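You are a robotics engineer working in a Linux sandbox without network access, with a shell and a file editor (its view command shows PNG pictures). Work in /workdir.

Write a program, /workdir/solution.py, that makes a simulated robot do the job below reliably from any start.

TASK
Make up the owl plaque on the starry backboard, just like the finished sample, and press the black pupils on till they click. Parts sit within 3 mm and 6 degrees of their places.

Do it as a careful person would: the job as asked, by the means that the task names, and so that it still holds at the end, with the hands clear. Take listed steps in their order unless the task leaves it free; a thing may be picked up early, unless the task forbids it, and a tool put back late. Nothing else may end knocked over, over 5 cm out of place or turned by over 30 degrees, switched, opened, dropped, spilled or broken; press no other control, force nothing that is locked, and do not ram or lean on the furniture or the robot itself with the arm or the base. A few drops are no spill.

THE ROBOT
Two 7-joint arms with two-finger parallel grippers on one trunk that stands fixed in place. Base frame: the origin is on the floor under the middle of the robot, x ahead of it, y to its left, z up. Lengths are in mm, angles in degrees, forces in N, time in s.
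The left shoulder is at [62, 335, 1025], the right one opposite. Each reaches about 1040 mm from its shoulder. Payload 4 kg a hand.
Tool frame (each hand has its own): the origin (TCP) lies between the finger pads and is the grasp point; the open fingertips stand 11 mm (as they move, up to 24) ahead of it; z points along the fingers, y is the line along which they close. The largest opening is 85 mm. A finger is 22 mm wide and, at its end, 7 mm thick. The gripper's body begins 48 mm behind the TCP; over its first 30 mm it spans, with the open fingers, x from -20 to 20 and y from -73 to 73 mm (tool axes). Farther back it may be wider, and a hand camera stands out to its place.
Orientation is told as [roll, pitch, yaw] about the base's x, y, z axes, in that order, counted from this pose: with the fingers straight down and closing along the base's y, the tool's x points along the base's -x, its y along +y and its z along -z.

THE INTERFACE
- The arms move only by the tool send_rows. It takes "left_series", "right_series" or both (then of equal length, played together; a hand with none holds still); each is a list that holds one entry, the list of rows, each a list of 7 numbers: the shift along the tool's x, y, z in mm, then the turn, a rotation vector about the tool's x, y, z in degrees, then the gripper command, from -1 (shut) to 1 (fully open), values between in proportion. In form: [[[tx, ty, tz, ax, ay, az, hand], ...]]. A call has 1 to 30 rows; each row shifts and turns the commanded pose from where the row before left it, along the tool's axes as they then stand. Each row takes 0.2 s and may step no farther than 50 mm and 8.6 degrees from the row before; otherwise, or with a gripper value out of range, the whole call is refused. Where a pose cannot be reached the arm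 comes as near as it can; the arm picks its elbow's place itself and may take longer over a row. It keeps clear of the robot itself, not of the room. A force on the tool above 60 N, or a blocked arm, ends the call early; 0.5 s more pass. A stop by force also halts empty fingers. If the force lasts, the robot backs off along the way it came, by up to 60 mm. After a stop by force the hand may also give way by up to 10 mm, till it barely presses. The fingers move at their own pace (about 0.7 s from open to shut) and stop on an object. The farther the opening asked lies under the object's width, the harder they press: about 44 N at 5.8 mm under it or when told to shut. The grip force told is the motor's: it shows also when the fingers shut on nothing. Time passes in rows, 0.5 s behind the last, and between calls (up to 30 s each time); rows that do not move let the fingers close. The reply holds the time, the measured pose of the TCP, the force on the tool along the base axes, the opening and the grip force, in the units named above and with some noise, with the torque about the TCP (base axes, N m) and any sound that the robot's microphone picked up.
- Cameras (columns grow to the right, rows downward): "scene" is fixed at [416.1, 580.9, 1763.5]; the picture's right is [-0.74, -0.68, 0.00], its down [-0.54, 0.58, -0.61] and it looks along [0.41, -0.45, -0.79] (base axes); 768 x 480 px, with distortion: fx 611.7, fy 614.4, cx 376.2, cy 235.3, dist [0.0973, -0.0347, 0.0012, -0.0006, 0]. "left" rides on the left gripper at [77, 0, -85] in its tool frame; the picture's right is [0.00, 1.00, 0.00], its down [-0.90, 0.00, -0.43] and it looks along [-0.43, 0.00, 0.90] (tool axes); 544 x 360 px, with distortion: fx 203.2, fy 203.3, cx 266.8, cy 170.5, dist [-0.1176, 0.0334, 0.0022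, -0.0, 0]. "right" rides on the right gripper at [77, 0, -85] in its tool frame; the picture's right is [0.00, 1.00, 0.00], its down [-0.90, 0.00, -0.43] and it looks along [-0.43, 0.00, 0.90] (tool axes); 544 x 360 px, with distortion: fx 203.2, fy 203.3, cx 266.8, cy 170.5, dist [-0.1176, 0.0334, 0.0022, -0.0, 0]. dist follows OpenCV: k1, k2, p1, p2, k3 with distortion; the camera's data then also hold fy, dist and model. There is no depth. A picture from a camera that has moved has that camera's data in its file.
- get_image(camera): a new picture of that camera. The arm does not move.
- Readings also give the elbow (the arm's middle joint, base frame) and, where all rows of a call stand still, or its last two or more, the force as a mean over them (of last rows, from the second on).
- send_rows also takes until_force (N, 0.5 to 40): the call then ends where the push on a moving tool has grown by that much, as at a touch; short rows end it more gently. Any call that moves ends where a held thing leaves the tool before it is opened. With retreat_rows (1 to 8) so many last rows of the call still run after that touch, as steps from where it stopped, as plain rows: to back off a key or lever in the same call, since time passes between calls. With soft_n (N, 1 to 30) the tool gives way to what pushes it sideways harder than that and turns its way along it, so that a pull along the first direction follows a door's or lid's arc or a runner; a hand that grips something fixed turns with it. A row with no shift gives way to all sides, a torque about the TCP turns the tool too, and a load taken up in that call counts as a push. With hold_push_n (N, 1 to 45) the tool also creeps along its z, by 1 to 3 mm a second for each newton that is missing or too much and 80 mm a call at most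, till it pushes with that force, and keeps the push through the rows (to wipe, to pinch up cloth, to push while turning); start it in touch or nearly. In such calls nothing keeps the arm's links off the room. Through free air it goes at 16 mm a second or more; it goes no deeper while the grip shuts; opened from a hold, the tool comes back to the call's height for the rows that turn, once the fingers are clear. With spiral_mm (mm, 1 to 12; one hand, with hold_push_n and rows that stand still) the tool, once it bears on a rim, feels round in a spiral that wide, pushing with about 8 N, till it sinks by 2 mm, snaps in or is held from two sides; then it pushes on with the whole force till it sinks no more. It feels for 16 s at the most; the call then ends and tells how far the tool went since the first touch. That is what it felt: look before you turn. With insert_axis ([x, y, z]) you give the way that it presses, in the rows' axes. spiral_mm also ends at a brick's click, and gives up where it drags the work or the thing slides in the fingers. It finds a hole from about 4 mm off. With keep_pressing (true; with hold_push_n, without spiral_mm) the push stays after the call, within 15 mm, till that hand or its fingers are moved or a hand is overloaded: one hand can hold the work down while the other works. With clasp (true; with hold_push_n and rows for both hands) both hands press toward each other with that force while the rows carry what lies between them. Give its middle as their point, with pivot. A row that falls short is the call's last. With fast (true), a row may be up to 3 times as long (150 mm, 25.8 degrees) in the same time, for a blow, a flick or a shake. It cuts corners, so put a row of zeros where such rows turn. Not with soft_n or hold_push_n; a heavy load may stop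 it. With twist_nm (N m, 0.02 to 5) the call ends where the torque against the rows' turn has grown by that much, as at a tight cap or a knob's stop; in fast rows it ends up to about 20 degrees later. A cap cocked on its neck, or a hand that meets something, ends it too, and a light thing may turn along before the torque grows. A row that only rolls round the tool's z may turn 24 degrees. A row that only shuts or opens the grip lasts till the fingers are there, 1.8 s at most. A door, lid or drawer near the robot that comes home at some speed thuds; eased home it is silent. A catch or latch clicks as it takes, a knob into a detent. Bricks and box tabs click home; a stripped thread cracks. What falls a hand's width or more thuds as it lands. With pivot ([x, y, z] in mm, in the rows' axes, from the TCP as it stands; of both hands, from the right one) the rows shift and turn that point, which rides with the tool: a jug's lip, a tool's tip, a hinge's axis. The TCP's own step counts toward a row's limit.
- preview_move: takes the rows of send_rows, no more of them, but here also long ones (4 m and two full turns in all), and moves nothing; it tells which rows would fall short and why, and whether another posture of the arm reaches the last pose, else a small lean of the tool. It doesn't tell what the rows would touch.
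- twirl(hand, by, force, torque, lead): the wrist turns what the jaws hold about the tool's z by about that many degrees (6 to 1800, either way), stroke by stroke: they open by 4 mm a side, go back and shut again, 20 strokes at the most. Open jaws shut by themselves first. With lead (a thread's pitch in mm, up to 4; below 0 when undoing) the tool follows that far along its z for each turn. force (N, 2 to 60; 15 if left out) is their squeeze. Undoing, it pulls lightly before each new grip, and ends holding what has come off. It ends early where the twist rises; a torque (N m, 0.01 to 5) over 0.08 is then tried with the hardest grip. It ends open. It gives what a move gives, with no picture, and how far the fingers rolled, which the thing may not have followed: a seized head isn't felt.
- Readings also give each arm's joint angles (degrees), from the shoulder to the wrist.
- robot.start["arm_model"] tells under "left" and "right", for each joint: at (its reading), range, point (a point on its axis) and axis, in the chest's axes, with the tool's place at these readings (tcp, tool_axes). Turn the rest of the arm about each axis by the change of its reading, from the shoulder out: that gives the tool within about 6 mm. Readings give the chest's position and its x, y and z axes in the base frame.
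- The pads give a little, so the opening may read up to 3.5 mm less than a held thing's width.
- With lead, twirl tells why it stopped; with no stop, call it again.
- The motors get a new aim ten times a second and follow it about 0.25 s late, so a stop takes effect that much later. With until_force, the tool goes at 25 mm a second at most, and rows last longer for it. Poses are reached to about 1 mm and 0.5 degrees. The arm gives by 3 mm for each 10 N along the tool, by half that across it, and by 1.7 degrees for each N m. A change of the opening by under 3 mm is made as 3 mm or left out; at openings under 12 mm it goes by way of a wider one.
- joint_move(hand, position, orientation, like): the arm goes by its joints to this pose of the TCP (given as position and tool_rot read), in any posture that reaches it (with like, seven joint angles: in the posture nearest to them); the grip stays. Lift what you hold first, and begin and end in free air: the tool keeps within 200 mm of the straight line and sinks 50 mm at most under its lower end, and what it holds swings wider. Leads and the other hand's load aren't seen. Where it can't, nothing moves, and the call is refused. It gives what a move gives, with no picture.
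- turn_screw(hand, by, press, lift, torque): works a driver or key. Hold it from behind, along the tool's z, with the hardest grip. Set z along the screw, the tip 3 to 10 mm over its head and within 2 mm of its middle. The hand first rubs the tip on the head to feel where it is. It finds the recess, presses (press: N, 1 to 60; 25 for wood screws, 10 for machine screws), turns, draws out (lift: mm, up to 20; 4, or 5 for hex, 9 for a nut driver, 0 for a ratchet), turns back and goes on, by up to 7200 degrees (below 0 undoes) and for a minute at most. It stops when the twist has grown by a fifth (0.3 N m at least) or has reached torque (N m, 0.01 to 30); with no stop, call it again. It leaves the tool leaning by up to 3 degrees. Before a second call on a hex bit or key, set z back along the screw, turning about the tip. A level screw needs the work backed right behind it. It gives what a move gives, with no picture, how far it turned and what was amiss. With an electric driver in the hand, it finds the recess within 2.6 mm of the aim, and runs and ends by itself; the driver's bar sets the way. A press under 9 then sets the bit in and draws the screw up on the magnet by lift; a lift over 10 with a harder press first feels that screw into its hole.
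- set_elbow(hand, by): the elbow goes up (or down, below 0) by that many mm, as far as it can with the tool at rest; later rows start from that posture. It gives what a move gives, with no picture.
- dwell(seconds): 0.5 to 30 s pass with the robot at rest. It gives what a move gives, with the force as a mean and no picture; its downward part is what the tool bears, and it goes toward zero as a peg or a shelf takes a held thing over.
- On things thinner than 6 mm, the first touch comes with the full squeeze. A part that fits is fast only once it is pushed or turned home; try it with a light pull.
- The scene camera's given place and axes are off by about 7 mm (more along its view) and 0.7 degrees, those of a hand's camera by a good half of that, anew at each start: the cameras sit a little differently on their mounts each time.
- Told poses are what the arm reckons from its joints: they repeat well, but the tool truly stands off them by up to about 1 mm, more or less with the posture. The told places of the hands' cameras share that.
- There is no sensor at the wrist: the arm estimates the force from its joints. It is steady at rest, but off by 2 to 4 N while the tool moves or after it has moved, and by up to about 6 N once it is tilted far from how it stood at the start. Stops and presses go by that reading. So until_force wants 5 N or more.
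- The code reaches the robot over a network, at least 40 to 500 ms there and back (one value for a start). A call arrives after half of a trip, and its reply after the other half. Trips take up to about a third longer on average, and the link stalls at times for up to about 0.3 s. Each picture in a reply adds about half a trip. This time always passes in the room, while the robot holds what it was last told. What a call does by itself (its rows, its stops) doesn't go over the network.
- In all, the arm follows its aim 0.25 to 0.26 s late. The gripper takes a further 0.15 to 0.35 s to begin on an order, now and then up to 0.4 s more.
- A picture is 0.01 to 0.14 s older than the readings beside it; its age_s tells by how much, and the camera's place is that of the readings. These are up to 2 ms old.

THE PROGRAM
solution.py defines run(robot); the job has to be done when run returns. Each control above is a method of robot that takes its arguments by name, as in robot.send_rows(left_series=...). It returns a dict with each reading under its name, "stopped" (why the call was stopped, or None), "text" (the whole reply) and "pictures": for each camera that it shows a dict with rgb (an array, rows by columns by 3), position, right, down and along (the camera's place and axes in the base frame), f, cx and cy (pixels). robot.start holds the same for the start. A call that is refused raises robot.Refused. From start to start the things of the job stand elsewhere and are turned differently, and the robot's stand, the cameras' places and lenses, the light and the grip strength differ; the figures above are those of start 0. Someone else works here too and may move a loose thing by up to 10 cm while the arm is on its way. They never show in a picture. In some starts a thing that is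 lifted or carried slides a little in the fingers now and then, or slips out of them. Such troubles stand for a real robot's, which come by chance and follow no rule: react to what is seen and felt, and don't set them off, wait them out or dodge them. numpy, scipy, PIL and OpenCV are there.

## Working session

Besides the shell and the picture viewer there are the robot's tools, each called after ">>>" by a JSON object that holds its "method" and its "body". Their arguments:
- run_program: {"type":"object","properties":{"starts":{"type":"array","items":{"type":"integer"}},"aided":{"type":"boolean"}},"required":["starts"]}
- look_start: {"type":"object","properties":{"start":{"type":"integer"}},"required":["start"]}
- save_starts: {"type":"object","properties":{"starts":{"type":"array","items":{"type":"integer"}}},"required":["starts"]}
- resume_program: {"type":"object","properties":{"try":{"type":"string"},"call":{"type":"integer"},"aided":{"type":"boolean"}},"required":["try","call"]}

Start 0 reads:
t: 0.0
left_position: [454.1, 75.5, 1077.0]
left_tool_rot: [0.0, -0.1, -0.1]
left_wrist_force: [0.0, 0.0, 0.0]
left_torque: [0.0, 0.0, 0.0]
left_grip_width: 85.2
left_grip_force: 0.1
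left_joint angles: [20.2, 23.2, -20.0, 73.0, 7.9, 85.1, 140.7]
left_elbow: [216.0, 279.0, 1412.8]
right_position: [462.2, -285.9, 1067.7]
right_tool_rot: [0.0, -0.1, 0.1]
right_wrist_force: [0.0, 0.0, 0.0]
right_torque: [0.0, 0.0, 0.0]
right_grip_width: 85.2
right_grip_force: 0.2
right_joint angles: [-41.7, 33.3, -81.6, 85.9, 32.9, 88.8, 141.1]
right_elbow: [220.9, -488.1, 1379.9]
chest position: [-0.1, 0.1, 1024.8]
chest axes: [[1.0, -0.0002, 0.0], [0.0002, 1.0, 0.0], [0.0, 0.0, 1.0]]
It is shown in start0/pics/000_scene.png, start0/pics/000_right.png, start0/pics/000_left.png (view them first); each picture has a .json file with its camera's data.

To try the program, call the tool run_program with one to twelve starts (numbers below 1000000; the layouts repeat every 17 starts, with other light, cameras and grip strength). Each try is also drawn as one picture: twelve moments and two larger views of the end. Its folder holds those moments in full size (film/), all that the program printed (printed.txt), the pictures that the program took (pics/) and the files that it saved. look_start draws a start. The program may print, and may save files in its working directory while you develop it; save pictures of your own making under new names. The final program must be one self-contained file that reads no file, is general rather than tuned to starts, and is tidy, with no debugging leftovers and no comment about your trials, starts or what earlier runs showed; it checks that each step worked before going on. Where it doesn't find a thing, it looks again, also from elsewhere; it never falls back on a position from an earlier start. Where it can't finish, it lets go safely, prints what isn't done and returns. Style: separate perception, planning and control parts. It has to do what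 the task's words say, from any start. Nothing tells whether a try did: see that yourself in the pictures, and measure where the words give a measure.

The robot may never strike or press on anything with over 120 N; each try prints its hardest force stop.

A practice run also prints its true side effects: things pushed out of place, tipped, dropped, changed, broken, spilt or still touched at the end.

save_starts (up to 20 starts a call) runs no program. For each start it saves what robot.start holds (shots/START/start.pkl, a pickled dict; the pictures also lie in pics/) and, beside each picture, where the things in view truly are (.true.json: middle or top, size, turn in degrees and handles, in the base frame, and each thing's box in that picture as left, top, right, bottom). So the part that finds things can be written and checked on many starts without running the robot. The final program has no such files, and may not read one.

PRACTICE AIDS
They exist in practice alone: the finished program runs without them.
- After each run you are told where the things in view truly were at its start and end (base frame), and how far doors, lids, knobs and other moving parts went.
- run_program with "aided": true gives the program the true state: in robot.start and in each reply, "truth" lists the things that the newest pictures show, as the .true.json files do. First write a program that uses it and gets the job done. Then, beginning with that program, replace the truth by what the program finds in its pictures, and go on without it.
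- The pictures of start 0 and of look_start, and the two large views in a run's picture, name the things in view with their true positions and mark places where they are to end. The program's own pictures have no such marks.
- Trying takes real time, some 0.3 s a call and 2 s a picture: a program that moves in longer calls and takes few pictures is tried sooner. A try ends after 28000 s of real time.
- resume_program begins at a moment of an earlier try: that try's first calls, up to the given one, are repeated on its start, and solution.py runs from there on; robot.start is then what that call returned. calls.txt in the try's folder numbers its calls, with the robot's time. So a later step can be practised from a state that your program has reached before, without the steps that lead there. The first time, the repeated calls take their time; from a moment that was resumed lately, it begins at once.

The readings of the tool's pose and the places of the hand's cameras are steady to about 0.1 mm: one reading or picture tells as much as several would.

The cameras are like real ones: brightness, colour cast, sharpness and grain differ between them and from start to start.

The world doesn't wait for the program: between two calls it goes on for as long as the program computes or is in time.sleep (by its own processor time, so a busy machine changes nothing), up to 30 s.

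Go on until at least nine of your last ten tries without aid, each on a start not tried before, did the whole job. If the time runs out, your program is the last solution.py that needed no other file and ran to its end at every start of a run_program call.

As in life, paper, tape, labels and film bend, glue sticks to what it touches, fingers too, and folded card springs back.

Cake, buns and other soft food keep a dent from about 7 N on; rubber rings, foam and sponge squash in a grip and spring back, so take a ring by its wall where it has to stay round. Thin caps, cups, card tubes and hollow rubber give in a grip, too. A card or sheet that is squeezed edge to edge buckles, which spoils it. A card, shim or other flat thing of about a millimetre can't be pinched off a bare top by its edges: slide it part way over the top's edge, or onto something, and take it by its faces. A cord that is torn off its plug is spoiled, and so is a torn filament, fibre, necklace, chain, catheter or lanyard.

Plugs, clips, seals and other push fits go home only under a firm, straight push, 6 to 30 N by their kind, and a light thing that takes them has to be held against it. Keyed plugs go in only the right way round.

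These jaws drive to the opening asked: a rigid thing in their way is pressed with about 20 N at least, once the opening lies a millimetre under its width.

```bash
cd /workdir; ls -laR . | head -60; cat start0/pics/*.json; nproc; free -g; python3 -V
```

```text
.:
total 16
drwxr-xr-x  4 agent agent 4096 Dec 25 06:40 .
drwxr-xr-x 22 root  root  4096 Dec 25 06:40 ..
drwxr-xr-x  2 agent agent 4096 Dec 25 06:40 pics
drwxr-xr-x  3 agent agent 4096 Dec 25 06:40 start0

./pics:
total 8
drwxr-xr-x 2 agent agent 4096 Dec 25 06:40 .
drwxr-xr-x 4 agent agent 4096 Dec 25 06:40 ..

./start0:
total 12
drwxr-xr-x 3 agent agent 4096 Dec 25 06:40 .
drwxr-xr-x 4 agent agent 4096 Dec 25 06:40 ..
drwxr-xr-x 2 agent agent 4096 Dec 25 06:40 pics

./start0/pics:
total 1176
drwxr-xr-x 2 agent agent   4096 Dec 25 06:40 .
drwxr-xr-x 3 agent agent   4096 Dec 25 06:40 ..
-rw-r--r-- 1 agent agent    269 Jan  1  1970 000_left.json
-rw-r--r-- 1 agent agent 269596 Jan  1  1970 000_left.png
-rw-r--r-- 1 agent agent    270 Jan  1  1970 000_right.json
-rw-r--r-- 1 agent agent 267522 Jan  1  1970 000_right.png
-rw-r--r-- 1 agent agent    274 Jan  1  1970 000_scene.json
-rw-r--r-- 1 agent agent 641508 Jan  1  1970 000_scene.png
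{"position": [377.0, 74.8, 1161.6], "right": [0.0031, 1.0, 0.0011], "down": [0.9017, -0.0033, 0.4325], "along": [0.4325, -0.0004, -0.9017], "f": 203.2, "cx": 266.8, "cy": 170.5, "fy": 203.3, "dist": [-0.1176, 0.0334, 0.0022, -0.0, 0], "model": "radial", "age_s": 0.025}{"position": [385.2, -285.9, 1151.7], "right": [0.0005, 1.0, 0.0005], "down": [0.9022, -0.0007, 0.4314], "along": [0.4314, 0.0002, -0.9022], "f": 203.2, "cx": 266.8, "cy": 170.5, "fy": 203.3, "dist": [-0.1176, 0.0334, 0.0022, -0.0, 0], "model": "radial", "age_s": 0.038}{"position": [416.1, 580.9, 1763.5], "right": [-0.7356, -0.6774, 0.0], "down": [-0.538, 0.5843, -0.6076], "along": [0.4116, -0.447, -0.7942], "f": 611.7, "cx": 376.2, "cy": 235.3, "fy": 614.4, "dist": [0.0973, -0.0347, 0.0012, -0.0006, 0], "model": "radial", "age_s": 0.098}2
               total        used        free      shared  buff/cache   available
Mem:               3           0           3           0           0           3
Swap:              0           0           0
Python 3.13.15
```

View /workdir/start0/pics/000_scene.png

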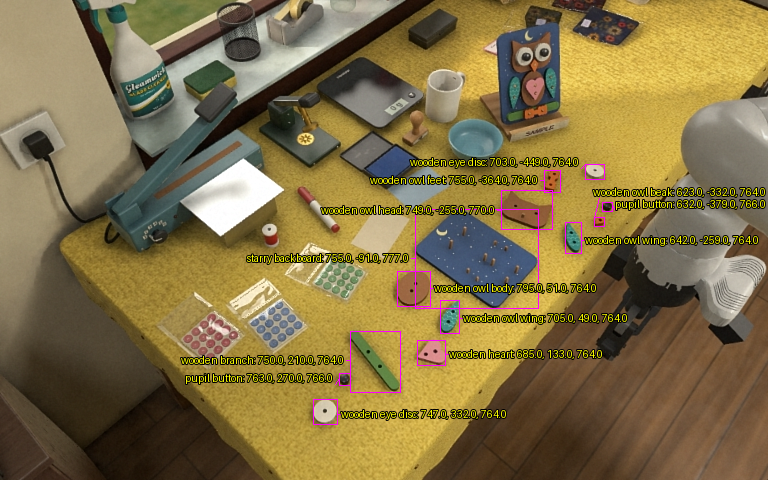

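View /workdir/start0/pics/000_right.png

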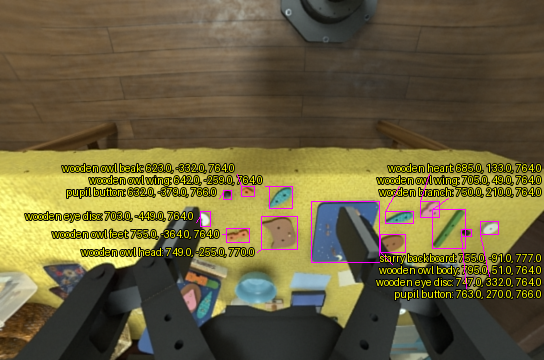

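View /workdir/start0/pics/000_left.png

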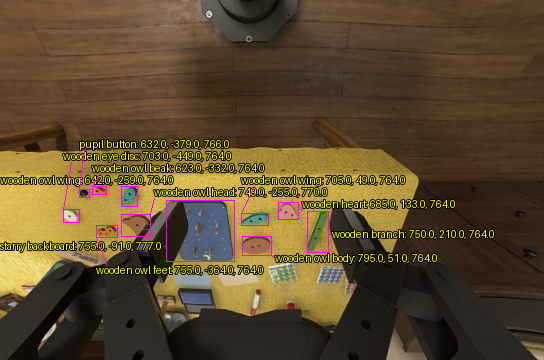

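>>> {"method": "save_starts", "body": {"starts": [0,1,2,3,4,5,6,7,8,9,10,11,12,13,14,15,16]}}

```text
shots/0: start.pkl, pics/000_scene.true.json, pics/000_right.true.json, pics/000_left.true.json
shots/1: start.pkl, pics/000_scene.true.json, pics/000_right.true.json, pics/000_left.true.json
shots/2: start.pkl, pics/000_scene.true.json, pics/000_right.true.json, pics/000_left.true.json
shots/3: start.pkl, pics/000_scene.true.json, pics/000_right.true.json, pics/000_left.true.json
shots/4: start.pkl, pics/000_scene.true.json, pics/000_right.true.json, pics/000_left.true.json
shots/5: start.pkl, pics/000_scene.true.json, pics/000_right.true.json, pics/000_left.true.json
shots/6: start.pkl, pics/000_scene.true.json, pics/000_right.true.json, pics/000_left.true.json
shots/7: start.pkl, pics/000_scene.true.json, pics/000_right.true.json, pics/000_left.true.json
shots/8: start.pkl, pics/000_scene.true.json, pics/000_right.true.json, pics/000_left.true.json
shots/9: start.pkl, pics/000_scene.true.json, pics/000_right.true.json, pics/000_left.true.json
shots/10: start.pkl, pics/000_scene.true.json, pics/000_right.true.json, pics/000_left.true.json
shots/11: start.pkl, pics/000_scene.true.json, pics/000_right.true.json, pics/000_left.true.json
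shots/12: start.pkl, pics/000_scene.true.json, pics/000_right.true.json, pics/000_left.true.json
shots/13: start.pkl, pics/000_scene.true.json, pics/000_right.true.json, pics/000_left.true.json
shots/14: start.pkl, pics/000_scene.true.json, pics/000_right.true.json, pics/000_left.true.json
shots/15: start.pkl, pics/000_scene.true.json, pics/000_right.true.json, pics/000_left.true.json
shots/16: start.pkl, pics/000_scene.true.json, pics/000_right.true.json, pics/000_left.true.json
```

```bash
cd /workdir; ls -R shots/0; cat shots/0/pics/000_scene.true.json; python3 -c "
import pickle
d=pickle.load(open('shots/0/start.pkl','rb'))
for k,v in d.items():
    if k=='pictures':
        for c,p in v.items(): print(c,{a:(b if a!='rgb' else b.shape) for a,b in p.items()})
    else: print(k,repr(v))
"; pip list 2>/dev/null
```

```text
shots/0:
pics
start.pkl

shots/0/pics:
000_left.json
000_left.png
000_left.true.json
000_right.json
000_right.png
000_right.true.json
000_scene.json
000_scene.png
000_scene.true.json
{"time_s": 0.0, "things": [{"name": "starry backboard", "centre": [755.0, -91.0, 777.0], "size": [150.0, 200.0, 34.0], "yaw": -89.0, "tilt": 0, "foot_top_z": [760.0, 793.0], "box": [415, 209, 538, 308]}, {"name": "wooden branch", "centre": [750.0, 210.0, 764.0], "size": [132.0, 18.0, 9.0], "yaw": 169.0, "tilt": 0, "foot_top_z": [760.0, 769.0], "box": [350, 331, 400, 392]}, {"name": "wooden owl body", "centre": [795.0, 51.0, 764.0], "size": [58.0, 78.0, 9.0], "yaw": -165.0, "tilt": 0, "foot_top_z": [760.0, 769.0], "box": [397, 271, 430, 306]}, {"name": "wooden owl head", "centre": [749.0, -255.0, 770.0], "size": [96.0, 71.0, 20.0], "yaw": -164.0, "tilt": 0, "foot_top_z": [760.0, 780.0], "box": [501, 190, 552, 229]}, {"name": "wooden owl wing", "centre": [705.0, 49.0, 764.0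], "size": [26.0, 70.0, 9.0], "yaw": 17.0, "tilt": 0, "foot_top_z": [760.0, 769.0], "box": [440, 300, 459, 333]}, {"name": "wooden owl wing", "centre": [642.0, -259.0, 764.0], "size": [26.0, 70.0, 9.0], "yaw": 46.0, "tilt": 0, "foot_top_z": [760.0, 769.0], "box": [565, 222, 581, 253]}, {"name": "wooden owl feet", "centre": [755.0, -364.0, 764.0], "size": [57.0, 21.0, 9.0], "yaw": 110.0, "tilt": 0, "foot_top_z": [760.0, 769.0], "box": [544, 170, 560, 192]}, {"name": "wooden heart", "centre": [685.0, 133.0, 764.0], "size": [45.0, 47.0, 9.0], "yaw": 151.0, "tilt": 0, "foot_top_z": [760.0, 769.0], "box": [417, 340, 445, 365]}, {"name": "wooden owl beak", "centre": [623.0, -332.0, 764.0], "size": [18.0, 26.0, 9.0], "yaw": 172.0, "tilt": 0, "foot_top_z": [760.0, 769.0], "box": [594, 217, 604, 226]}, {"name": "wooden eye disc", "centre": [747.0, 332.0, 764.0], "size": [38.0, 38.0, 9.0], "yaw": -26.0, "tilt": 0, "foot_top_z": [760.0, 769.0], "box": [313, 399, 337, 424]}, {"name": "wooden eye disc", "centre": [703.0, -449.0, 764.0], "size": [38.0, 38.0, 9.0], "yaw": 162.0, "tilt": 0, "foot_top_z": [760.0, 769.0], "box": [585, 164, 604, 179]}, {"name": "pupil button", "centre": [763.0, 270.0, 766.0], "size": [18.0, 18.0, 12.0], "yaw": 98.0, "tilt": 0, "foot_top_z": [760.0, 772.0], "box": [339, 373, 350, 385]}, {"name": "pupil button", "centre": [632.0, -379.0, 766.0], "size": [18.0, 18.0, 12.0], "yaw": 88.0, "tilt": 0, "foot_top_z": [760.0, 772.0], "box": [602, 202, 612, 211]}]}stopped None
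text 't: 0.0\nleft_position: [454.1, 75.5, 1077.0]\nleft_tool_rot: [0.0, -0.1, -0.1]\nleft_wrist_force: [0.0, 0.0, 0.0]\nleft_torque: [0.0, 0.0, 0.0]\nleft_grip_width: 85.2\nleft_grip_force: 0.1\nleft_joint angles: [20.2, 23.2, -20.0, 73.0, 7.9, 85.1, 140.7]\nleft_elbow: [216.0, 279.0, 1412.8]\nright_position: [462.2, -285.9, 1067.7]\nright_tool_rot: [0.0, -0.1, 0.1]\nright_wrist_force: [0.0, 0.0, 0.0]\nright_torque: [0.0, 0.0, 0.0]\nright_grip_width: 85.2\nright_grip_force: 0.2\nright_joint angles: [-41.7, 33.3, -81.6, 85.9, 32.9, 88.8, 141.1]\nright_elbow: [220.9, -488.1, 1379.9]\nchest position: [-0.1, 0.1, 1024.8]\nchest axes: [[1.0, -0.0002, 0.0], [0.0002, 1.0, 0.0], [0.0, 0.0, 1.0]]'
t 0.0
left_position [454.1, 75.5, 1077.0]
left_tool_rot [0.0, -0.1, -0.1]
left_wrist_force [0.0, 0.0, 0.0]
left_torque [0.0, 0.0, 0.0]
left_grip_width 85.2
left_grip_force 0.1
left_joint angles [20.2, 23.2, -20.0, 73.0, 7.9, 85.1, 140.7]
left_elbow [216.0, 279.0, 1412.8]
right_position [462.2, -285.9, 1067.7]
right_tool_rot [0.0, -0.1, 0.1]
right_wrist_force [0.0, 0.0, 0.0]
right_torque [0.0, 0.0, 0.0]
right_grip_width 85.2
right_grip_force 0.2
right_joint angles [-41.7, 33.3, -81.6, 85.9, 32.9, 88.8, 141.1]
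right_elbow [220.9, -488.1, 1379.9]
chest position [-0.1, 0.1, 1024.8]
chest axes [[1.0, -0.0002, 0.0], [0.0002, 1.0, 0.0], [0.0, 0.0, 1.0]]
scene {'position': array([ 416.1,  580.9, 1763.5]), 'right': array([-0.7356, -0.6774,  0.    ]), 'down': array([-0.538 ,  0.5843, -0.6076]), 'along': array([ 0.4116, -0.447 , -0.7942]), 'f': 611.7, 'cx': 376.2, 'cy': 235.3, 'fy': 614.4, 'dist': array([ 0.0973, -0.0347,  0.0012, -0.0006,  0.    ]), 'model': 'radial', 'age_s': 0.098, 'rgb': (480, 768, 3)}
right {'position': array([ 385.2, -285.9, 1151.7]), 'right': array([5.e-04, 1.e+00, 5.e-04]), 'down': array([ 9.022e-01, -7.000e-04,  4.314e-01]), 'along': array([ 4.314e-01,  2.000e-04, -9.022e-01]), 'f': 203.2, 'cx': 266.8, 'cy': 170.5, 'fy': 203.3, 'dist': array([-0.1176,  0.0334,  0.0022, -0.    ,  0.    ]), 'model': 'radial', 'age_s': 0.038, 'rgb': (360, 544, 3)}
left {'position': array([ 377. ,   74.8, 1161.6]), 'right': array([0.0031, 1.    , 0.0011]), 'down': array([ 0.9017, -0.0033,  0.4325]), 'along': array([ 4.325e-01, -4.000e-04, -9.017e-01]), 'f': 203.2, 'cx': 266.8, 'cy': 170.5, 'fy': 203.3, 'dist': array([-0.1176,  0.0334,  0.0022, -0.    ,  0.    ]), 'model': 'radial', 'age_s': 0.025, 'rgb': (360, 544, 3)}
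arm_model {'left': {'at': [20.16, 23.16, -20.03, 73.02, 7.88, 85.06, 140.71], 'range': [[-175.0, 175.0], [-126.0, 126.0], [-175.0, 175.0], [2.0, 145.0], [-175.0, 175.0], [-117.0, 117.0], [-175.0, 175.0]], 'point': [[60.0, 330.0, -128.4], [61.9, 335.0, 0.0], [141.7, 312.5, 193.4], [215.5, 279.1, 387.7], [372.1, 142.5, 370.9], [453.6, 75.4, 361.9], [453.9, 75.4, 194.4]], 'axis': [[0.0, 0.0, -1.0], [0.3446, 0.9388, 0.0], [0.3692, -0.1355, 0.9194], [0.6193, 0.7735, -0.1347], [0.7705, -0.6317, -0.085], [0.6341, 0.7732, 0.0019], [0.0021, 0.0007, -1.0]], 'slides': [False, False, False, False, False, False, False], 'tcp': [454.2, 75.5, 52.4], 'tool_axes': [[-1.0, 0.0012, -0.0021], [0.0012, 1.0, 0.0007], [0.0021, 0.0007, -1.0]]}, 'right': {'at': [-41.72, 33.29, -81.63, 85.89, 32.94, 88.82, 141.06], 'range': [[-175.0, 175.0], [-126.0, 126.0], [-175.0, 175.0], [2.0, 145.0], [-175.0, 175.0], [-117.0, 117.0], [-175.0, 175.0]], 'point': [[60.0, -330.0, -128.4], [56.4, -334.0, 0.0], [138.4, -415.6, 175.8], [221.3, -488.3, 355.2], [379.8, -352.8, 354.5], [462.0, -286.0, 352.4], [462.0, -285.8, 185.0]], 'axis': [[0.0, 0.0, 1.0], [0.6655, 0.7464, 0.0], [-0.4098, 0.3653, -0.8359], [-0.5204, 0.6589, 0.5431], [-0.7766, -0.6297, 0.0197], [-0.6298, 0.7768, -0.0006], [-0.001, -0.0001, 1.0]], 'slides': [False, False, False, False, False, False, False], 'tcp': [462.2, -285.8, 42.9], 'tool_axes': [[-1.0, -0.0016, -0.001], [-0.0016, 1.0, 0.0001], [0.001, 0.0001, -1.0]]}}
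```

```bash
cd /workdir; python3 -c "
import json,glob
for s in range(17):
    t=json.load(open(f'shots/{s}/pics/000_scene.true.json'))
    print('start',s)
    for x in t['things']: print('  ',x['name'],x['centre'],x['size'],x['yaw'],x['foot_top_z'],{k:v for k,v in x.items() if k not in('name','centre','size','yaw','tilt','foot_top_z','box')})
" | head -250; python3 -c "
import numpy,scipy,cv2,PIL;print(numpy.__version__,scipy.__version__,cv2.__version__,PIL.__version__)"; python3 -c "import matplotlib"; python3 -c "import skimage"; which gcc
```

```text
start 0
   starry backboard [755.0, -91.0, 777.0] [150.0, 200.0, 34.0] -89.0 [760.0, 793.0] {}
   wooden branch [750.0, 210.0, 764.0] [132.0, 18.0, 9.0] 169.0 [760.0, 769.0] {}
   wooden owl body [795.0, 51.0, 764.0] [58.0, 78.0, 9.0] -165.0 [760.0, 769.0] {}
   wooden owl head [749.0, -255.0, 770.0] [96.0, 71.0, 20.0] -164.0 [760.0, 780.0] {}
   wooden owl wing [705.0, 49.0, 764.0] [26.0, 70.0, 9.0] 17.0 [760.0, 769.0] {}
   wooden owl wing [642.0, -259.0, 764.0] [26.0, 70.0, 9.0] 46.0 [760.0, 769.0] {}
   wooden owl feet [755.0, -364.0, 764.0] [57.0, 21.0, 9.0] 110.0 [760.0, 769.0] {}
   wooden heart [685.0, 133.0, 764.0] [45.0, 47.0, 9.0] 151.0 [760.0, 769.0] {}
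   wooden owl beak [623.0, -332.0, 764.0] [18.0, 26.0, 9.0] 172.0 [760.0, 769.0] {}
   wooden eye disc [747.0, 332.0, 764.0] [38.0, 38.0, 9.0] -26.0 [760.0, 769.0] {}
   wooden eye disc [703.0, -449.0, 764.0] [38.0, 38.0, 9.0] 162.0 [760.0, 769.0] {}
   pupil button [763.0, 270.0, 766.0] [18.0, 18.0, 12.0] 98.0 [760.0, 772.0] {}
   pupil button [632.0, -379.0, 766.0] [18.0, 18.0, 12.0] 88.0 [760.0, 772.0] {}
start 1
   starry backboard [692.0, 33.0, 777.0] [150.0, 200.0, 34.0] -90.0 [760.0, 793.0] {}
   wooden branch [745.0, 317.0, 764.0] [132.0, 18.0, 9.0] 50.0 [760.0, 769.0] {}
   wooden owl body [588.0, 372.0, 764.0] [58.0, 78.0, 9.0] 35.0 [760.0, 769.0] {}
   wooden owl head [696.0, -218.0, 770.0] [96.0, 71.0, 20.0] -88.0 [760.0, 780.0] {}
   wooden owl wing [568.0, 183.0, 764.0] [26.0, 70.0, 9.0] 1.0 [760.0, 769.0] {}
   wooden owl wing [639.0, -122.0, 764.0] [26.0, 70.0, 9.0] -109.0 [760.0, 769.0] {}
   wooden owl feet [746.0, -349.0, 764.0] [57.0, 21.0, 9.0] -174.0 [760.0, 769.0] {}
   wooden heart [741.0, 184.0, 764.0] [45.0, 47.0, 9.0] -65.0 [760.0, 769.0] {}
   wooden owl beak [716.0, -102.0, 764.0] [18.0, 26.0, 9.0] 48.0 [760.0, 769.0] {}
   wooden eye disc [611.0, 272.0, 764.0] [38.0, 38.0, 9.0] -112.0 [760.0, 769.0] {}
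   wooden eye disc [604.0, -310.0, 764.0] [38.0, 38.0, 9.0] -69.0 [760.0, 769.0] {}
   pupil button [709.0, 439.0, 766.0] [18.0, 18.0, 12.0] -52.0 [760.0, 772.0] {}
   pupil button [838.0, -308.0, 766.0] [18.0, 18.0, 12.0] -129.0 [760.0, 772.0] {}
   bag of carded green buttons [892.0, 235.0, 765.0] [90.0, 140.0, 10.0] -76.0 [760.0, 770.0] {}
start 2
   starry backboard [516.0, -22.0, 777.0] [150.0, 200.0, 34.0] -89.0 [760.0, 793.0] {}
   wooden branch [579.0, 277.0, 764.0] [132.0, 18.0, 9.0] 3.0 [760.0, 769.0] {}
   wooden owl body [567.0, 198.0, 764.0] [58.0, 78.0, 9.0] 87.0 [760.0, 769.0] {}
   wooden owl head [555.0, -181.0, 770.0] [96.0, 71.0, 20.0] 97.0 [760.0, 780.0] {}
   wooden owl wing [506.0, 108.0, 764.0] [26.0, 70.0, 9.0] 95.0 [760.0, 769.0] {}
   wooden owl wing [465.0, -262.0, 764.0] [26.0, 70.0, 9.0] -19.0 [760.0, 769.0] {}
   wooden owl feet [482.0, -463.0, 764.0] [57.0, 21.0, 9.0] -129.0 [760.0, 769.0] {}
   wooden heart [462.0, 360.0, 764.0] [45.0, 47.0, 9.0] 44.0 [760.0, 769.0] {}
   wooden owl beak [457.0, -164.0, 764.0] [18.0, 26.0, 9.0] 155.0 [760.0, 769.0] {}
   wooden eye disc [611.0, 388.0, 764.0] [38.0, 38.0, 9.0] -144.0 [760.0, 769.0] {}
   wooden eye disc [579.0, -385.0, 764.0] [38.0, 38.0, 9.0] 159.0 [760.0, 769.0] {}
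   pupil button [476.0, 253.0, 766.0] [18.0, 18.0, 12.0] -24.0 [760.0, 772.0] {}
   pupil button [641.0, -253.0, 766.0] [18.0, 18.0, 12.0] -139.0 [760.0, 772.0] {}
   weighing bowl [735.0, -270.0, 783.0] [120.0, 117.0, 46.0] -90.0 [760.0, 806.0] {}
   finished owl sample [735.0, -463.0, 856.0] [150.0, 157.0, 193.0] -110.0 [760.0, 953.0] {}
   cream gift card [735.0, 40.0, 760.0] [115.0, 76.0, 1.0] -76.0 [760.0, 761.0] {}
start 3
   starry backboard [566.0, -49.0, 777.0] [150.0, 200.0, 34.0] 90.0 [760.0, 793.0] {}
   wooden branch [574.0, 201.0, 764.0] [132.0, 18.0, 9.0] 36.0 [760.0, 769.0] {}
   wooden owl body [569.0, 85.0, 764.0] [58.0, 78.0, 9.0] -176.0 [760.0, 769.0] {}
   wooden owl head [552.0, -236.0, 770.0] [96.0, 71.0, 20.0] -18.0 [760.0, 780.0] {}
   wooden owl wing [444.0, 234.0, 764.0] [26.0, 70.0, 9.0] 93.0 [760.0, 769.0] {}
   wooden owl wing [442.0, -171.0, 764.0] [26.0, 70.0, 9.0] 67.0 [760.0, 769.0] {}
   wooden owl feet [437.0, -239.0, 764.0] [57.0, 21.0, 9.0] 5.0 [760.0, 769.0] {}
   wooden heart [582.0, 348.0, 764.0] [45.0, 47.0, 9.0] 142.0 [760.0, 769.0] {}
   wooden owl beak [465.0, -298.0, 764.0] [18.0, 26.0, 9.0] -167.0 [760.0, 769.0] {}
   wooden eye disc [437.0, 90.0, 764.0] [38.0, 38.0, 9.0] 74.0 [760.0, 769.0] {}
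   wooden eye disc [516.0, -364.0, 764.0] [38.0, 38.0, 9.0] 37.0 [760.0, 769.0] {}
   pupil button [648.0, 392.0, 766.0] [18.0, 18.0, 12.0] 172.0 [760.0, 772.0] {}
   pupil button [585.0, -435.0, 766.0] [18.0, 18.0, 12.0] -82.0 [760.0, 772.0] {}
   finished owl sample [724.0, -466.0, 856.0] [150.0, 157.0, 193.0] -107.0 [760.0, 953.0] {}
   weighing bowl [735.0, -270.0, 783.0] [120.0, 117.0, 46.0] -90.0 [760.0, 806.0] {}
   cream gift card [735.0, 40.0, 760.0] [115.0, 76.0, 1.0] -76.0 [760.0, 761.0] {}
start 4
   starry backboard [661.0, -5.0, 777.0] [150.0, 200.0, 34.0] -92.0 [760.0, 793.0] {}
   wooden branch [640.0, 308.0, 764.0] [132.0, 18.0, 9.0] 67.0 [760.0, 769.0] {}
   wooden owl body [701.0, 159.0, 764.0] [58.0, 78.0, 9.0] -69.0 [760.0, 769.0] {}
   wooden owl head [717.0, -161.0, 770.0] [96.0, 71.0, 20.0] -82.0 [760.0, 780.0] {}
   wooden owl wing [552.0, 405.0, 764.0] [26.0, 70.0, 9.0] 10.0 [760.0, 769.0] {}
   wooden owl wing [528.0, -226.0, 764.0] [26.0, 70.0, 9.0] 1.0 [760.0, 769.0] {}
   wooden owl feet [586.0, -292.0, 764.0] [57.0, 21.0, 9.0] 8.0 [760.0, 769.0] {}
   wooden heart [602.0, 177.0, 764.0] [45.0, 47.0, 9.0] -93.0 [760.0, 769.0] {}
   wooden owl beak [593.0, -211.0, 764.0] [18.0, 26.0, 9.0] 72.0 [760.0, 769.0] {}
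   wooden eye disc [530.0, 131.0, 764.0] [38.0, 38.0, 9.0] -147.0 [760.0, 769.0] {}
   wooden eye disc [608.0, -412.0, 764.0] [38.0, 38.0, 9.0] 151.0 [760.0, 769.0] {}
   pupil button [713.0, 344.0, 766.0] [18.0, 18.0, 12.0] 51.0 [760.0, 772.0] {}
   pupil button [514.0, -75.0, 766.0] [18.0, 18.0, 12.0] 88.0 [760.0, 772.0] {}
start 5
   starry backboard [567.0, 37.0, 777.0] [150.0, 200.0, 34.0] -90.0 [760.0, 793.0] {}
   wooden branch [584.0, 357.0, 764.0] [132.0, 18.0, 9.0] -2.0 [760.0, 769.0] {}
   wooden owl body [439.0, 236.0, 764.0] [58.0, 78.0, 9.0] -41.0 [760.0, 769.0] {}
   wooden owl head [608.0, -136.0, 770.0] [96.0, 71.0, 20.0] -74.0 [760.0, 780.0] {}
   wooden owl wing [599.0, 438.0, 764.0] [26.0, 70.0, 9.0] 157.0 [760.0, 769.0] {}
   wooden owl wing [470.0, -408.0, 764.0] [26.0, 70.0, 9.0] -33.0 [760.0, 769.0] {}
   wooden owl feet [461.0, -174.0, 764.0] [57.0, 21.0, 9.0] -161.0 [760.0, 769.0] {}
   wooden heart [408.0, 6.0, 764.0] [45.0, 47.0, 9.0] -91.0 [760.0, 769.0] {}
   wooden owl beak [442.0, -296.0, 764.0] [18.0, 26.0, 9.0] -125.0 [760.0, 769.0] {}
   wooden eye disc [585.0, 275.0, 764.0] [38.0, 38.0, 9.0] -25.0 [760.0, 769.0] {}
   wooden eye disc [505.0, -111.0, 764.0] [38.0, 38.0, 9.0] -108.0 [760.0, 769.0] {}
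   pupil button [558.0, 187.0, 766.0] [18.0, 18.0, 12.0] 127.0 [760.0, 772.0] {}
   pupil button [514.0, -280.0, 766.0] [18.0, 18.0, 12.0] 105.0 [760.0, 772.0] {}
   weighing bowl [735.0, -220.0, 783.0] [120.0, 117.0, 46.0] -90.0 [760.0, 806.0] {}
   bag of carded green buttons [742.0, 235.0, 765.0] [90.0, 140.0, 10.0] -76.0 [760.0, 770.0] {}
   finished owl sample [727.0, -386.0, 856.0] [150.0, 157.0, 193.0] -99.0 [760.0, 953.0] {}
start 6
   starry backboard [658.0, -71.0, 777.0] [150.0, 200.0, 34.0] -88.0 [760.0, 793.0] {}
   wooden branch [544.0, 224.0, 764.0] [132.0, 18.0, 9.0] 99.0 [760.0, 769.0] {}
   wooden owl body [710.0, 237.0, 764.0] [58.0, 78.0, 9.0] -171.0 [760.0, 769.0] {}
   wooden owl head [714.0, -228.0, 770.0] [96.0, 71.0, 20.0] -93.0 [760.0, 780.0] {}
   wooden owl wing [630.0, 80.0, 764.0] [26.0, 70.0, 9.0] 86.0 [760.0, 769.0] {}
   wooden owl wing [619.0, -249.0, 764.0] [26.0, 70.0, 9.0] 116.0 [760.0, 769.0] {}
   wooden owl feet [635.0, -504.0, 764.0] [57.0, 21.0, 9.0] -170.0 [760.0, 769.0] {}
   wooden heart [512.0, -115.0, 764.0] [45.0, 47.0, 9.0] -75.0 [760.0, 769.0] {}
   wooden owl beak [549.0, -341.0, 764.0] [18.0, 26.0, 9.0] 54.0 [760.0, 769.0] {}
   wooden eye disc [503.0, 67.0, 764.0] [38.0, 38.0, 9.0] 84.0 [760.0, 769.0] {}
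   wooden eye disc [676.0, -353.0, 764.0] [38.0, 38.0, 9.0] -153.0 [760.0, 769.0] {}
   pupil button [611.0, 306.0, 766.0] [18.0, 18.0, 12.0] -162.0 [760.0, 772.0] {}
   pupil button [749.0, -357.0, 766.0] [18.0, 18.0, 12.0] -112.0 [760.0, 772.0] {}
   finished owl sample [802.0, -508.0, 856.0] [150.0, 157.0, 193.0] -105.0 [760.0, 953.0] {}
   weighing bowl [835.0, -320.0, 783.0] [120.0, 117.0, 46.0] -90.0 [760.0, 806.0] {}
   bag of carded green buttons [842.0, 135.0, 765.0] [90.0, 140.0, 10.0] -76.0 [760.0, 770.0] {}
start 7
   starry backboard [519.0, 90.0, 777.0] [150.0, 200.0, 34.0] -97.0 [760.0, 793.0] {}
   wooden branch [556.0, 358.0, 764.0] [132.0, 18.0, 9.0] -14.0 [760.0, 769.0] {}
   wooden owl body [530.0, 254.0, 764.0] [58.0, 78.0, 9.0] -84.0 [760.0, 769.0] {}
   wooden owl head [587.0, -137.0, 770.0] [96.0, 71.0, 20.0] -154.0 [760.0, 780.0] {}
   wooden owl wing [543.0, 454.0, 764.0] [26.0, 70.0, 9.0] -2.0 [760.0, 769.0] {}
   wooden owl wing [437.0, -63.0, 764.0] [26.0, 70.0, 9.0] -63.0 [760.0, 769.0] {}
   wooden owl feet [539.0, -389.0, 764.0] [57.0, 21.0, 9.0] -158.0 [760.0, 769.0] {}
   wooden heart [427.0, 229.0, 764.0] [45.0, 47.0, 9.0] 4.0 [760.0, 769.0] {}
   wooden owl beak [598.0, -280.0, 764.0] [18.0, 26.0, 9.0] 117.0 [760.0, 769.0] {}
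   wooden eye disc [672.0, 107.0, 764.0] [38.0, 38.0, 9.0] 115.0 [760.0, 769.0] {}
   wooden eye disc [478.0, -237.0, 764.0] [38.0, 38.0, 9.0] -49.0 [760.0, 769.0] {}
   pupil button [613.0, 271.0, 766.0] [18.0, 18.0, 12.0] 15.0 [760.0, 772.0] {}
   pupil button [551.0, -258.0, 766.0] [18.0, 18.0, 12.0] -145.0 [760.0, 772.0] {}
   cream gift card [735.0, 140.0, 760.0] [115.0, 76.0, 1.0] -76.0 [760.0, 761.0] {}
   blue gift card [755.0, -5.0, 760.0] [115.0, 76.0, 1.0] -99.0 [760.0, 761.0] {}
   bag of carded green buttons [742.0, 285.0, 765.0] [90.0, 140.0, 10.0] -76.0 [760.0, 770.0] {}
start 8
   starry backboard [604.0, -25.0, 777.0] [150.0, 200.0, 34.0] -102.0 [760.0, 793.0] {}
   wooden branch [452.0, 0.0, 764.0] [132.0, 18.0, 9.0] 97.0 [760.0, 769.0] {}
   wooden owl body [639.0, 223.0, 764.0] [58.0, 78.0, 9.0] -145.0 [760.0, 769.0] {}
   wooden owl head [637.0, -182.0, 770.0] [96.0, 71.0, 20.0] 3.0 [760.0, 780.0] {}
   wooden owl wing [562.0, 378.0, 764.0] [26.0, 70.0, 9.0] -102.0 [760.0, 769.0] {}
   wooden owl wing [508.0, -172.0, 764.0] [26.0, 70.0, 9.0] -165.0 [760.0, 769.0] {}
   wooden owl feet [580.0, -409.0, 764.0] [57.0, 21.0, 9.0] -146.0 [760.0, 769.0] {}
   wooden heart [497.0, 172.0, 764.0] [45.0, 47.0, 9.0] 84.0 [760.0, 769.0] {}
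   wooden owl beak [596.0, -346.0, 764.0] [18.0, 26.0, 9.0] 24.0 [760.0, 769.0] {}
   wooden eye disc [488.0, 242.0, 764.0] [38.0, 38.0, 9.0] 23.0 [760.0, 769.0] {}
   wooden eye disc [487.0, -292.0, 764.0] [38.0, 38.0, 9.0] -115.0 [760.0, 769.0] {}
   pupil button [524.0, 309.0, 766.0] [18.0, 18.0, 12.0] -141.0 [760.0, 772.0] {}
   pupil button [573.0, -287.0, 766.0] [18.0, 18.0, 12.0] -105.0 [760.0, 772.0] {}
   cream gift card [785.0, 40.0, 760.0] [115.0, 76.0, 1.0] -76.0 [760.0, 761.0] {}
   bag of carded green buttons [792.0, 185.0, 765.0] [90.0, 140.0, 10.0] -76.0 [760.0, 770.0] {}
   weighing bowl [785.0, -270.0, 783.0] [120.0, 117.0, 46.0] -90.0 [760.0, 806.0] {}
start 9
   starry backboard [713.0, -66.0, 777.0] [150.0, 200.0, 34.0] -88.0 [760.0, 793.0] {}
   wooden branch [606.0, 75.0, 764.0] [132.0, 18.0, 9.0] 11.0 [760.0, 769.0] {}
   wooden owl body [736.0, 102.0, 764.0] [58.0, 78.0, 9.0] -168.0 [760.0, 769.0] {}
   wooden owl head [738.0, -251.0, 770.0] [96.0, 71.0, 20.0] -85.0 [760.0, 780.0] {}
   wooden owl wing [616.0, 316.0, 764.0] [26.0, 70.0, 9.0] 62.0 [760.0, 769.0] {}
   wooden owl wing [632.0, -238.0, 764.0] [26.0, 70.0, 9.0] 175.0 [760.0, 769.0] {}
   wooden owl feet [615.0, -466.0, 764.0] [57.0, 21.0, 9.0] 118.0 [760.0, 769.0] {}
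   wooden heart [581.0, 171.0, 764.0] [45.0, 47.0, 9.0] 30.0 [760.0, 769.0] {}
   wooden owl beak [580.0, -235.0, 764.0] [18.0, 26.0, 9.0] -33.0 [760.0, 769.0] {}
   wooden eye disc [653.0, 197.0, 764.0] [38.0, 38.0, 9.0] 161.0 [760.0, 769.0] {}
   wooden eye disc [638.0, -333.0, 764.0] [38.0, 38.0, 9.0] -70.0 [760.0, 769.0] {}
   pupil button [693.0, 271.0, 766.0] [18.0, 18.0, 12.0] -64.0 [760.0, 772.0] {}
   pupil button [760.0, -367.0, 766.0] [18.0, 18.0, 12.0] 0.0 [760.0, 772.0] {}
   bag of carded green buttons [892.0, 135.0, 765.0] [90.0, 140.0, 10.0] -76.0 [760.0, 770.0] {}
   cream gift card [885.0, -10.0, 760.0] [115.0, 76.0, 1.0] -76.0 [760.0, 761.0] {}
start 10
   starry backboard [634.0, 3.0, 777.0] [150.0, 200.0, 34.0] -87.0 [760.0, 793.0] {}
   wooden branch [721.0, 294.0, 764.0] [132.0, 18.0, 9.0] -86.0 [760.0, 769.0] {}
   wooden owl body [641.0, 183.0, 764.0] [58.0, 78.0, 9.0] -124.0 [760.0, 769.0] {}
   wooden owl head [707.0, -154.0, 770.0] [96.0, 71.0, 20.0] -75.0 [760.0, 780.0] {}
   wooden owl wing [557.0, 400.0, 764.0] [26.0, 70.0, 9.0] -158.0 [760.0, 769.0] {}
   wooden owl wing [626.0, -398.0, 764.0] [26.0, 70.0, 9.0] -80.0 [760.0, 769.0] {}
   wooden owl feet [565.0, -278.0, 764.0] [57.0, 21.0, 9.0] 92.0 [760.0, 769.0] {}
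   wooden heart [641.0, 282.0, 764.0] [45.0, 47.0, 9.0] 43.0 [760.0, 769.0] {}
   wooden owl beak [733.0, -283.0, 764.0] [18.0, 26.0, 9.0] -170.0 [760.0, 769.0] {}
   wooden eye disc [524.0, 271.0, 764.0] [38.0, 38.0, 9.0] 130.0 [760.0, 769.0] {}
   wooden eye disc [600.0, -152.0, 764.0] [38.0, 38.0, 9.0] 139.0 [760.0, 769.0] {}
   pupil button [611.0, 440.0, 766.0] [18.0, 18.0, 12.0] -151.0 [760.0, 772.0] {}
   pupil button [675.0, -307.0, 766.0] [18.0, 18.0, 12.0] 128.0 [760.0, 772.0] {}
   bag of carded green buttons [842.0, 235.0, 765.0] [90.0, 140.0, 10.0] -76.0 [760.0, 770.0] {}
   cream gift card [835.0, 90.0, 760.0] [115.0, 76.0, 1.0] -76.0 [760.0, 761.0] {}
start 11
   starry backboard [592.0, -82.0, 777.0] [150.0, 200.0, 34.0] -92.0 [760.0, 793.0] {}
   wooden branch [532.0, 218.0, 764.0] [132.0, 18.0, 9.0] 92.0 [760.0, 769.0] {}
   wooden owl body [619.0, 205.0, 764.0] [58.0, 78.0, 9.0] 30.0 [760.0, 769.0] {}
   wooden owl head [651.0, -249.0, 770.0] [96.0, 71.0, 20.0] -179.0 [760.0, 780.0] {}
   wooden owl wing [456.0, 3.0, 764.0] [26.0, 70.0, 9.0] 176.0 [760.0, 769.0] {}
   wooden owl wing [505.0, -224.0, 764.0] [26.0, 70.0, 9.0] 139.0 [760.0, 769.0] {}
   wooden owl feet [557.0, -314.0, 764.0] [57.0, 21.0, 9.0] -5.0 [760.0, 769.0] {}
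   wooden heart [539.0, 107.0, 764.0] [45.0, 47.0, 9.0] 73.0 [760.0, 769.0] {}
   wooden owl beak [588.0, -475.0, 764.0] [18.0, 26.0, 9.0] -22.0 [760.0, 769.0] {}
   wooden eye disc [646.0, 66.0, 764.0] [38.0, 38.0, 9.0] -25.0 [760.0, 769.0] {}
   wooden eye disc [527.0, -418.0, 764.0] [38.0, 38.0, 9.0] -61.0 [760.0, 769.0] {}
   pupil button [688.0, 328.0, 766.0] [18.0, 18.0, 12.0] -155.0 [760.0, 772.0] {}
   pupil button [629.0, -404.0, 766.0] [18.0, 18.0, 12.0] -139.0 [760.0, 772.0] {}
start 12
   starry backboard [667.0, 135.0, 777.0] [150.0, 200.0, 34.0] -91.0 [760.0, 793.0] {}
   wooden branch [692.0, 438.0, 764.0] [132.0, 18.0, 9.0] 175.0 [760.0, 769.0] {}
   wooden owl body [658.0, 340.0, 764.0] [58.0, 78.0, 9.0] 166.0 [760.0, 769.0] {}
   wooden owl head [685.0, -45.0, 770.0] [96.0, 71.0, 20.0] -1.0 [760.0, 780.0] {}
   wooden owl wing [587.0, 518.0, 764.0] [26.0, 70.0, 9.0] -39.0 [760.0, 769.0] {}
   wooden owl wing [514.0, 77.0, 764.0] [26.0, 70.0, 9.0] -8.0 [760.0, 769.0] {}
   wooden owl feet [553.0, -268.0, 764.0] [57.0, 21.0, 9.0] 99.0 [760.0, 769.0] {}
   wooden heart [583.0, 428.0, 764.0] [45.0, 47.0, 9.0] -79.0 [760.0, 769.0] {}
   wooden owl beak [528.0, -157.0, 764.0] [18.0, 26.0, 9.0] 29.0 [760.0, 769.0] {}
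   wooden eye disc [697.0, 509.0, 764.0] [38.0, 38.0, 9.0] -178.0 [760.0, 769.0] {}
   wooden eye disc [541.0, -49.0, 764.0] [38.0, 38.0, 9.0] 156.0 [760.0, 769.0] {}
   pupil button [560.0, 310.0, 766.0] [18.0, 18.0, 12.0] 119.0 [760.0, 772.0] {}
   pupil button [645.0, -177.0, 766.0] [18.0, 18.0, 12.0] 86.0 [760.0, 772.0] {}
start 13
   starry backboard [540.0, 30.0, 777.0] [150.0, 200.0, 34.0] 176.0 [760.0, 793.0] {}
   wooden branch [640.0, 449.0, 764.0] [132.0, 18.0, 9.0] -6.0 [760.0, 769.0] {}
   wooden owl body [576.0, 279.0, 764.0] [58.0, 78.0, 9.0] -3.0 [760.0, 769.0] {}
   wooden owl head [563.0, -189.0, 770.0] [96.0, 71.0, 20.0] -82.0 [760.0, 780.0] {}
   wooden owl wing [699.0, 67.0, 764.0] [26.0, 70.0, 9.0] 53.0 [760.0, 769.0] {}
   wooden owl wing [674.0, -269.0, 764.0] [26.0, 70.0, 9.0] -168.0 [760.0, 769.0] {}
   wooden owl feet [702.0, -98.0, 764.0] [57.0, 21.0, 9.0] -57.0 [760.0, 769.0] {}
   wooden heart [734.0, -14.0, 764.0] [45.0, 47.0, 9.0] 94.0 [760.0, 769.0] {}
   wooden owl beak [474.0, -164.0, 764.0] [18.0, 26.0, 9.0] 172.0 [760.0, 769.0] {}
   wooden eye disc [512.0, 372.0, 764.0] [38.0, 38.0, 9.0] 54.0 [760.0, 769.0] {}
   wooden eye disc [593.0, -300.0, 764.0] [38.0, 38.0, 9.0] -169.0 [760.0, 769.0] {}
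   pupil button [540.0, 446.0, 766.0] [18.0, 18.0, 12.0] -22.0 [760.0, 772.0] {}
   pupil button [481.0, -308.0, 766.0] [18.0, 18.0, 12.0] -163.0 [760.0, 772.0] {}
   weighing bowl [785.0, -220.0, 783.0] [120.0, 117.0, 46.0] -90.0 [760.0, 806.0] {}
   finished owl sample [775.0, -422.0, 856.0] [150.0, 157.0, 193.0] -111.0 [760.0, 953.0] {}
   bag of carded green buttons [792.0, 235.0, 765.0] [90.0, 140.0, 10.0] -76.0 [760.0, 770.0] {}
start 14
   starry backboard [600.0, -70.0, 777.0] [150.0, 200.0, 34.0] -90.0 [760.0, 793.0] {}
   wooden branch [642.0, 342.0, 764.0] [132.0, 18.0, 9.0] 140.0 [760.0, 769.0] {}
   wooden owl body [513.0, 357.0, 764.0] [58.0, 78.0, 9.0] 141.0 [760.0, 769.0] {}
   wooden owl head [602.0, -491.0, 770.0] [96.0, 71.0, 20.0] 0.0 [760.0, 780.0] {}
   wooden owl wing [570.0, 154.0, 764.0] [26.0, 70.0, 9.0] -117.0 [760.0, 769.0] {}
   wooden owl wing [655.0, -212.0, 764.0] [26.0, 70.0, 9.0] -7.0 [760.0, 769.0] {}
   wooden owl feet [580.0, -309.0, 764.0] [57.0, 21.0, 9.0] 23.0 [760.0, 769.0] {}
   wooden heart [540.0, 72.0, 764.0] [45.0, 47.0, 9.0] -35.0 [760.0, 769.0] {}
   wooden owl beak [659.0, -375.0, 764.0] [18.0, 26.0, 9.0] -75.0 [760.0, 769.0] {}
   wooden eye disc [663.0, 247.0, 764.0] [38.0, 38.0, 9.0] 44.0 [760.0, 769.0] {}
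   wooden eye disc [575.0, -230.0, 764.0] [38.0, 38.0, 9.0] -32.0 [760.0, 769.0] {}
   pupil button [599.0, 45.0, 766.0] [18.0, 18.0, 12.0] 128.0 [760.0, 772.0] {}
   pupil button [538.0, -370.0, 766.0] [18.0, 18.0, 12.0] 120.0 [760.0, 772.0] {}
   finished owl sample [787.0, -527.0, 856.0] [150.0, 157.0, 193.0] -98.0 [760.0, 953.0] {}
   weighing bowl [785.0, -320.0, 783.0] [120.0, 117.0, 46.0] -90.0 [760.0, 806.0] {}
   bag of carded green buttons [792.0, 135.0, 765.0] [90.0, 140.0, 10.0] -76.0 [760.0, 770.0] {}
start 15
   starry backboard [653.0, 32.0, 777.0] [150.0, 200.0, 34.0] -93.0 [760.0, 793.0] {}
   wooden branch [673.0, 305.0, 764.0] [132.0, 18.0, 9.0] 66.0 [760.0, 769.0] {}
   wooden owl body [716.0, 180.0, 764.0] [58.0, 78.0, 9.0] -96.0 [760.0, 769.0] {}
   wooden owl head [740.0, -171.0, 770.0] [96.0, 71.0, 20.0] -39.0 [760.0, 780.0] {}
   wooden owl wing [598.0, 185.0, 764.0] [26.0, 70.0, 9.0] -142.0 [760.0, 769.0] {}
   wooden owl wing [673.0, -313.0, 764.0] [26.0, 70.0, 9.0] -134.0 [760.0, 769.0] {}
   wooden owl feet [803.0, -68.0, 764.0] [57.0, 21.0, 9.0] 88.0 [760.0, 769.0] {}
   wooden heart [765.0, 320.0, 764.0] [45.0, 47.0, 9.0] -71.0 [760.0, 769.0] {}
   wooden owl beak [766.0, -263.0, 764.0] [18.0, 26.0, 9.0] -16.0 [760.0, 769.0] {}
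   wooden eye disc [697.0, 427.0, 764.0] [38.0, 38.0, 9.0] 171.0 [760.0, 769.0] {}
2.3.5 1.16.1 4.12.0 12.3.0Traceback (most recent call last):
  File "<string>", line 1, in <module>
    import matplotlib
ModuleNotFoundError: No module named 'matplotlib'
Traceback (most recent call last):
  File "<string>", line 1, in <module>
    import skimage
ModuleNotFoundError: No module named 'skimage'
which: no gcc in (/usr/local/sbin:/usr/local/bin:/usr/sbin:/usr/bin:/sbin:/bin)
```

```bash
cd /workdir; mkdir -p v; python3 -c "
import pickle,cv2,numpy as np
ims=[]
for s in range(17):
    d=pickle.load(open(f'shots/{s}/start.pkl','rb'))
    ims.append(d['pictures']['scene']['rgb'][...,::-1])
    p=d['pictures']['scene']; print(s,p['position'],p['along'],p['f'],p['rgb'].shape,d['left_position'],d['right_position'],d['pictures']['left']['f'],d['pictures']['left']['rgb'].shape)
for k in range(0,16,4):
    cv2.imwrite(f'v/m{k}.png',np.vstack([np.hstack(ims[k:k+2]),np.hstack(ims[k+2:k+4])]))
cv2.imwrite('v/s0.png',cv2.resize(ims[0][0:330,380:660],None,fx=4,fy=4,interpolation=cv2.INTER_CUBIC))
"
```

```text
0 [ 416.1  580.9 1763.5] [ 0.4116 -0.447  -0.7942] 611.7 (480, 768, 3) [454.1, 75.5, 1077.0] [462.2, -285.9, 1067.7] 203.2 (360, 544, 3)
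1 [ 1.3832e+03 -1.0000e-01  1.6171e+03] [-0.6699  0.0447 -0.7411] 613.8 (480, 768, 3) [506.9, 195.2, 1014.4] [486.2, -242.9, 1069.7] 203.2 (360, 544, 3)
2 [ 244.4  885.5 1450.6] [ 0.4294 -0.677  -0.5977] 641.3 (480, 768, 3) [453.9, 71.4, 1051.7] [452.5, -300.9, 1039.9] 203.2 (360, 544, 3)
3 [ 847.9   51.3 1808.9] [-0.3014 -0.1118 -0.9469] 641.3 (480, 768, 3) [453.8, 75.3, 1097.8] [437.9, -321.2, 1056.9] 203.2 (360, 544, 3)
4 [1196.6  193.9 1688.7] [-0.5954 -0.2278 -0.7705] 619.1 (480, 768, 3) [445.1, 114.7, 1044.3] [447.3, -309.5, 1103.6] 203.2 (360, 544, 3)
5 [1114.9  208.2 1727.6] [-0.5533 -0.1166 -0.8248] 601.6 (480, 768, 3) [501.5, 209.0, 1041.9] [500.2, -211.9, 1037.1] 203.2 (360, 544, 3)
6 [1192.8  132.4 1644.7] [-0.5769 -0.2264 -0.7848] 620.6 (480, 768, 3) [539.0, 68.0, 1084.2] [542.6, -419.3, 1044.9] 203.2 (360, 544, 3)
7 [1203.1  153.  1645.1] [-0.6607 -0.1416 -0.7371] 641.3 (480, 768, 3) [533.1, 104.8, 1012.4] [458.6, -291.2, 1089.6] 203.2 (360, 544, 3)
8 [ 798.9  176.5 1863.6] [-0.2296 -0.1846 -0.9556] 607.7 (480, 768, 3) [538.8, 72.6, 1053.4] [457.2, -293.4, 1034.0] 203.2 (360, 544, 3)
9 [-142.8   83.  1422.8] [ 0.8498 -0.0276 -0.5264] 641.3 (480, 768, 3) [537.7, 80.2, 1012.5] [440.7, -318.4, 1053.7] 203.2 (360, 544, 3)
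10 [1259.1   75.6 1686.9] [-0.6049 -0.042  -0.7952] 581.0 (480, 768, 3) [526.0, 136.3, 1027.6] [479.7, -254.9, 1066.8] 203.2 (360, 544, 3)
11 [1232.4 -275.6 1624.7] [-0.5843  0.2047 -0.7853] 515.5 (480, 768, 3) [375.0, 34.4, 1058.4] [448.3, -307.2, 1102.6] 203.2 (360, 544, 3)
12 [-728.4  621.3 1950. ] [ 0.7794 -0.2011 -0.5933] 641.3 (480, 768, 3) [402.0, 222.0, 1087.9] [439.5, -134.4, 1080.8] 203.2 (360, 544, 3)
13 [1273.6  134.5 1709.7] [-0.6218 -0.0345 -0.7824] 555.5 (480, 768, 3) [442.6, 125.3, 1043.7] [489.8, -235.6, 1040.8] 203.2 (360, 544, 3)
14 [ -82.   198.8 1545.8] [ 0.7007 -0.2585 -0.6649] 641.3 (480, 768, 3) [453.5, 73.6, 1028.5] [488.7, -393.1, 1003.9] 203.2 (360, 544, 3)
15 [ 513.4 1015.2 1454.6] [ 0.2934 -0.7806 -0.5519] 641.3 (480, 768, 3) [408.5, 211.3, 1084.9] [500.0, -212.8, 1015.7] 203.2 (360, 544, 3)
16 [  84.6 1043.5 1609.4] [ 0.4403 -0.6693 -0.5985] 641.3 (480, 768, 3) [432.5, 155.9, 1074.9] [504.4, -202.0, 1049.4] 203.2 (360, 544, 3)
```

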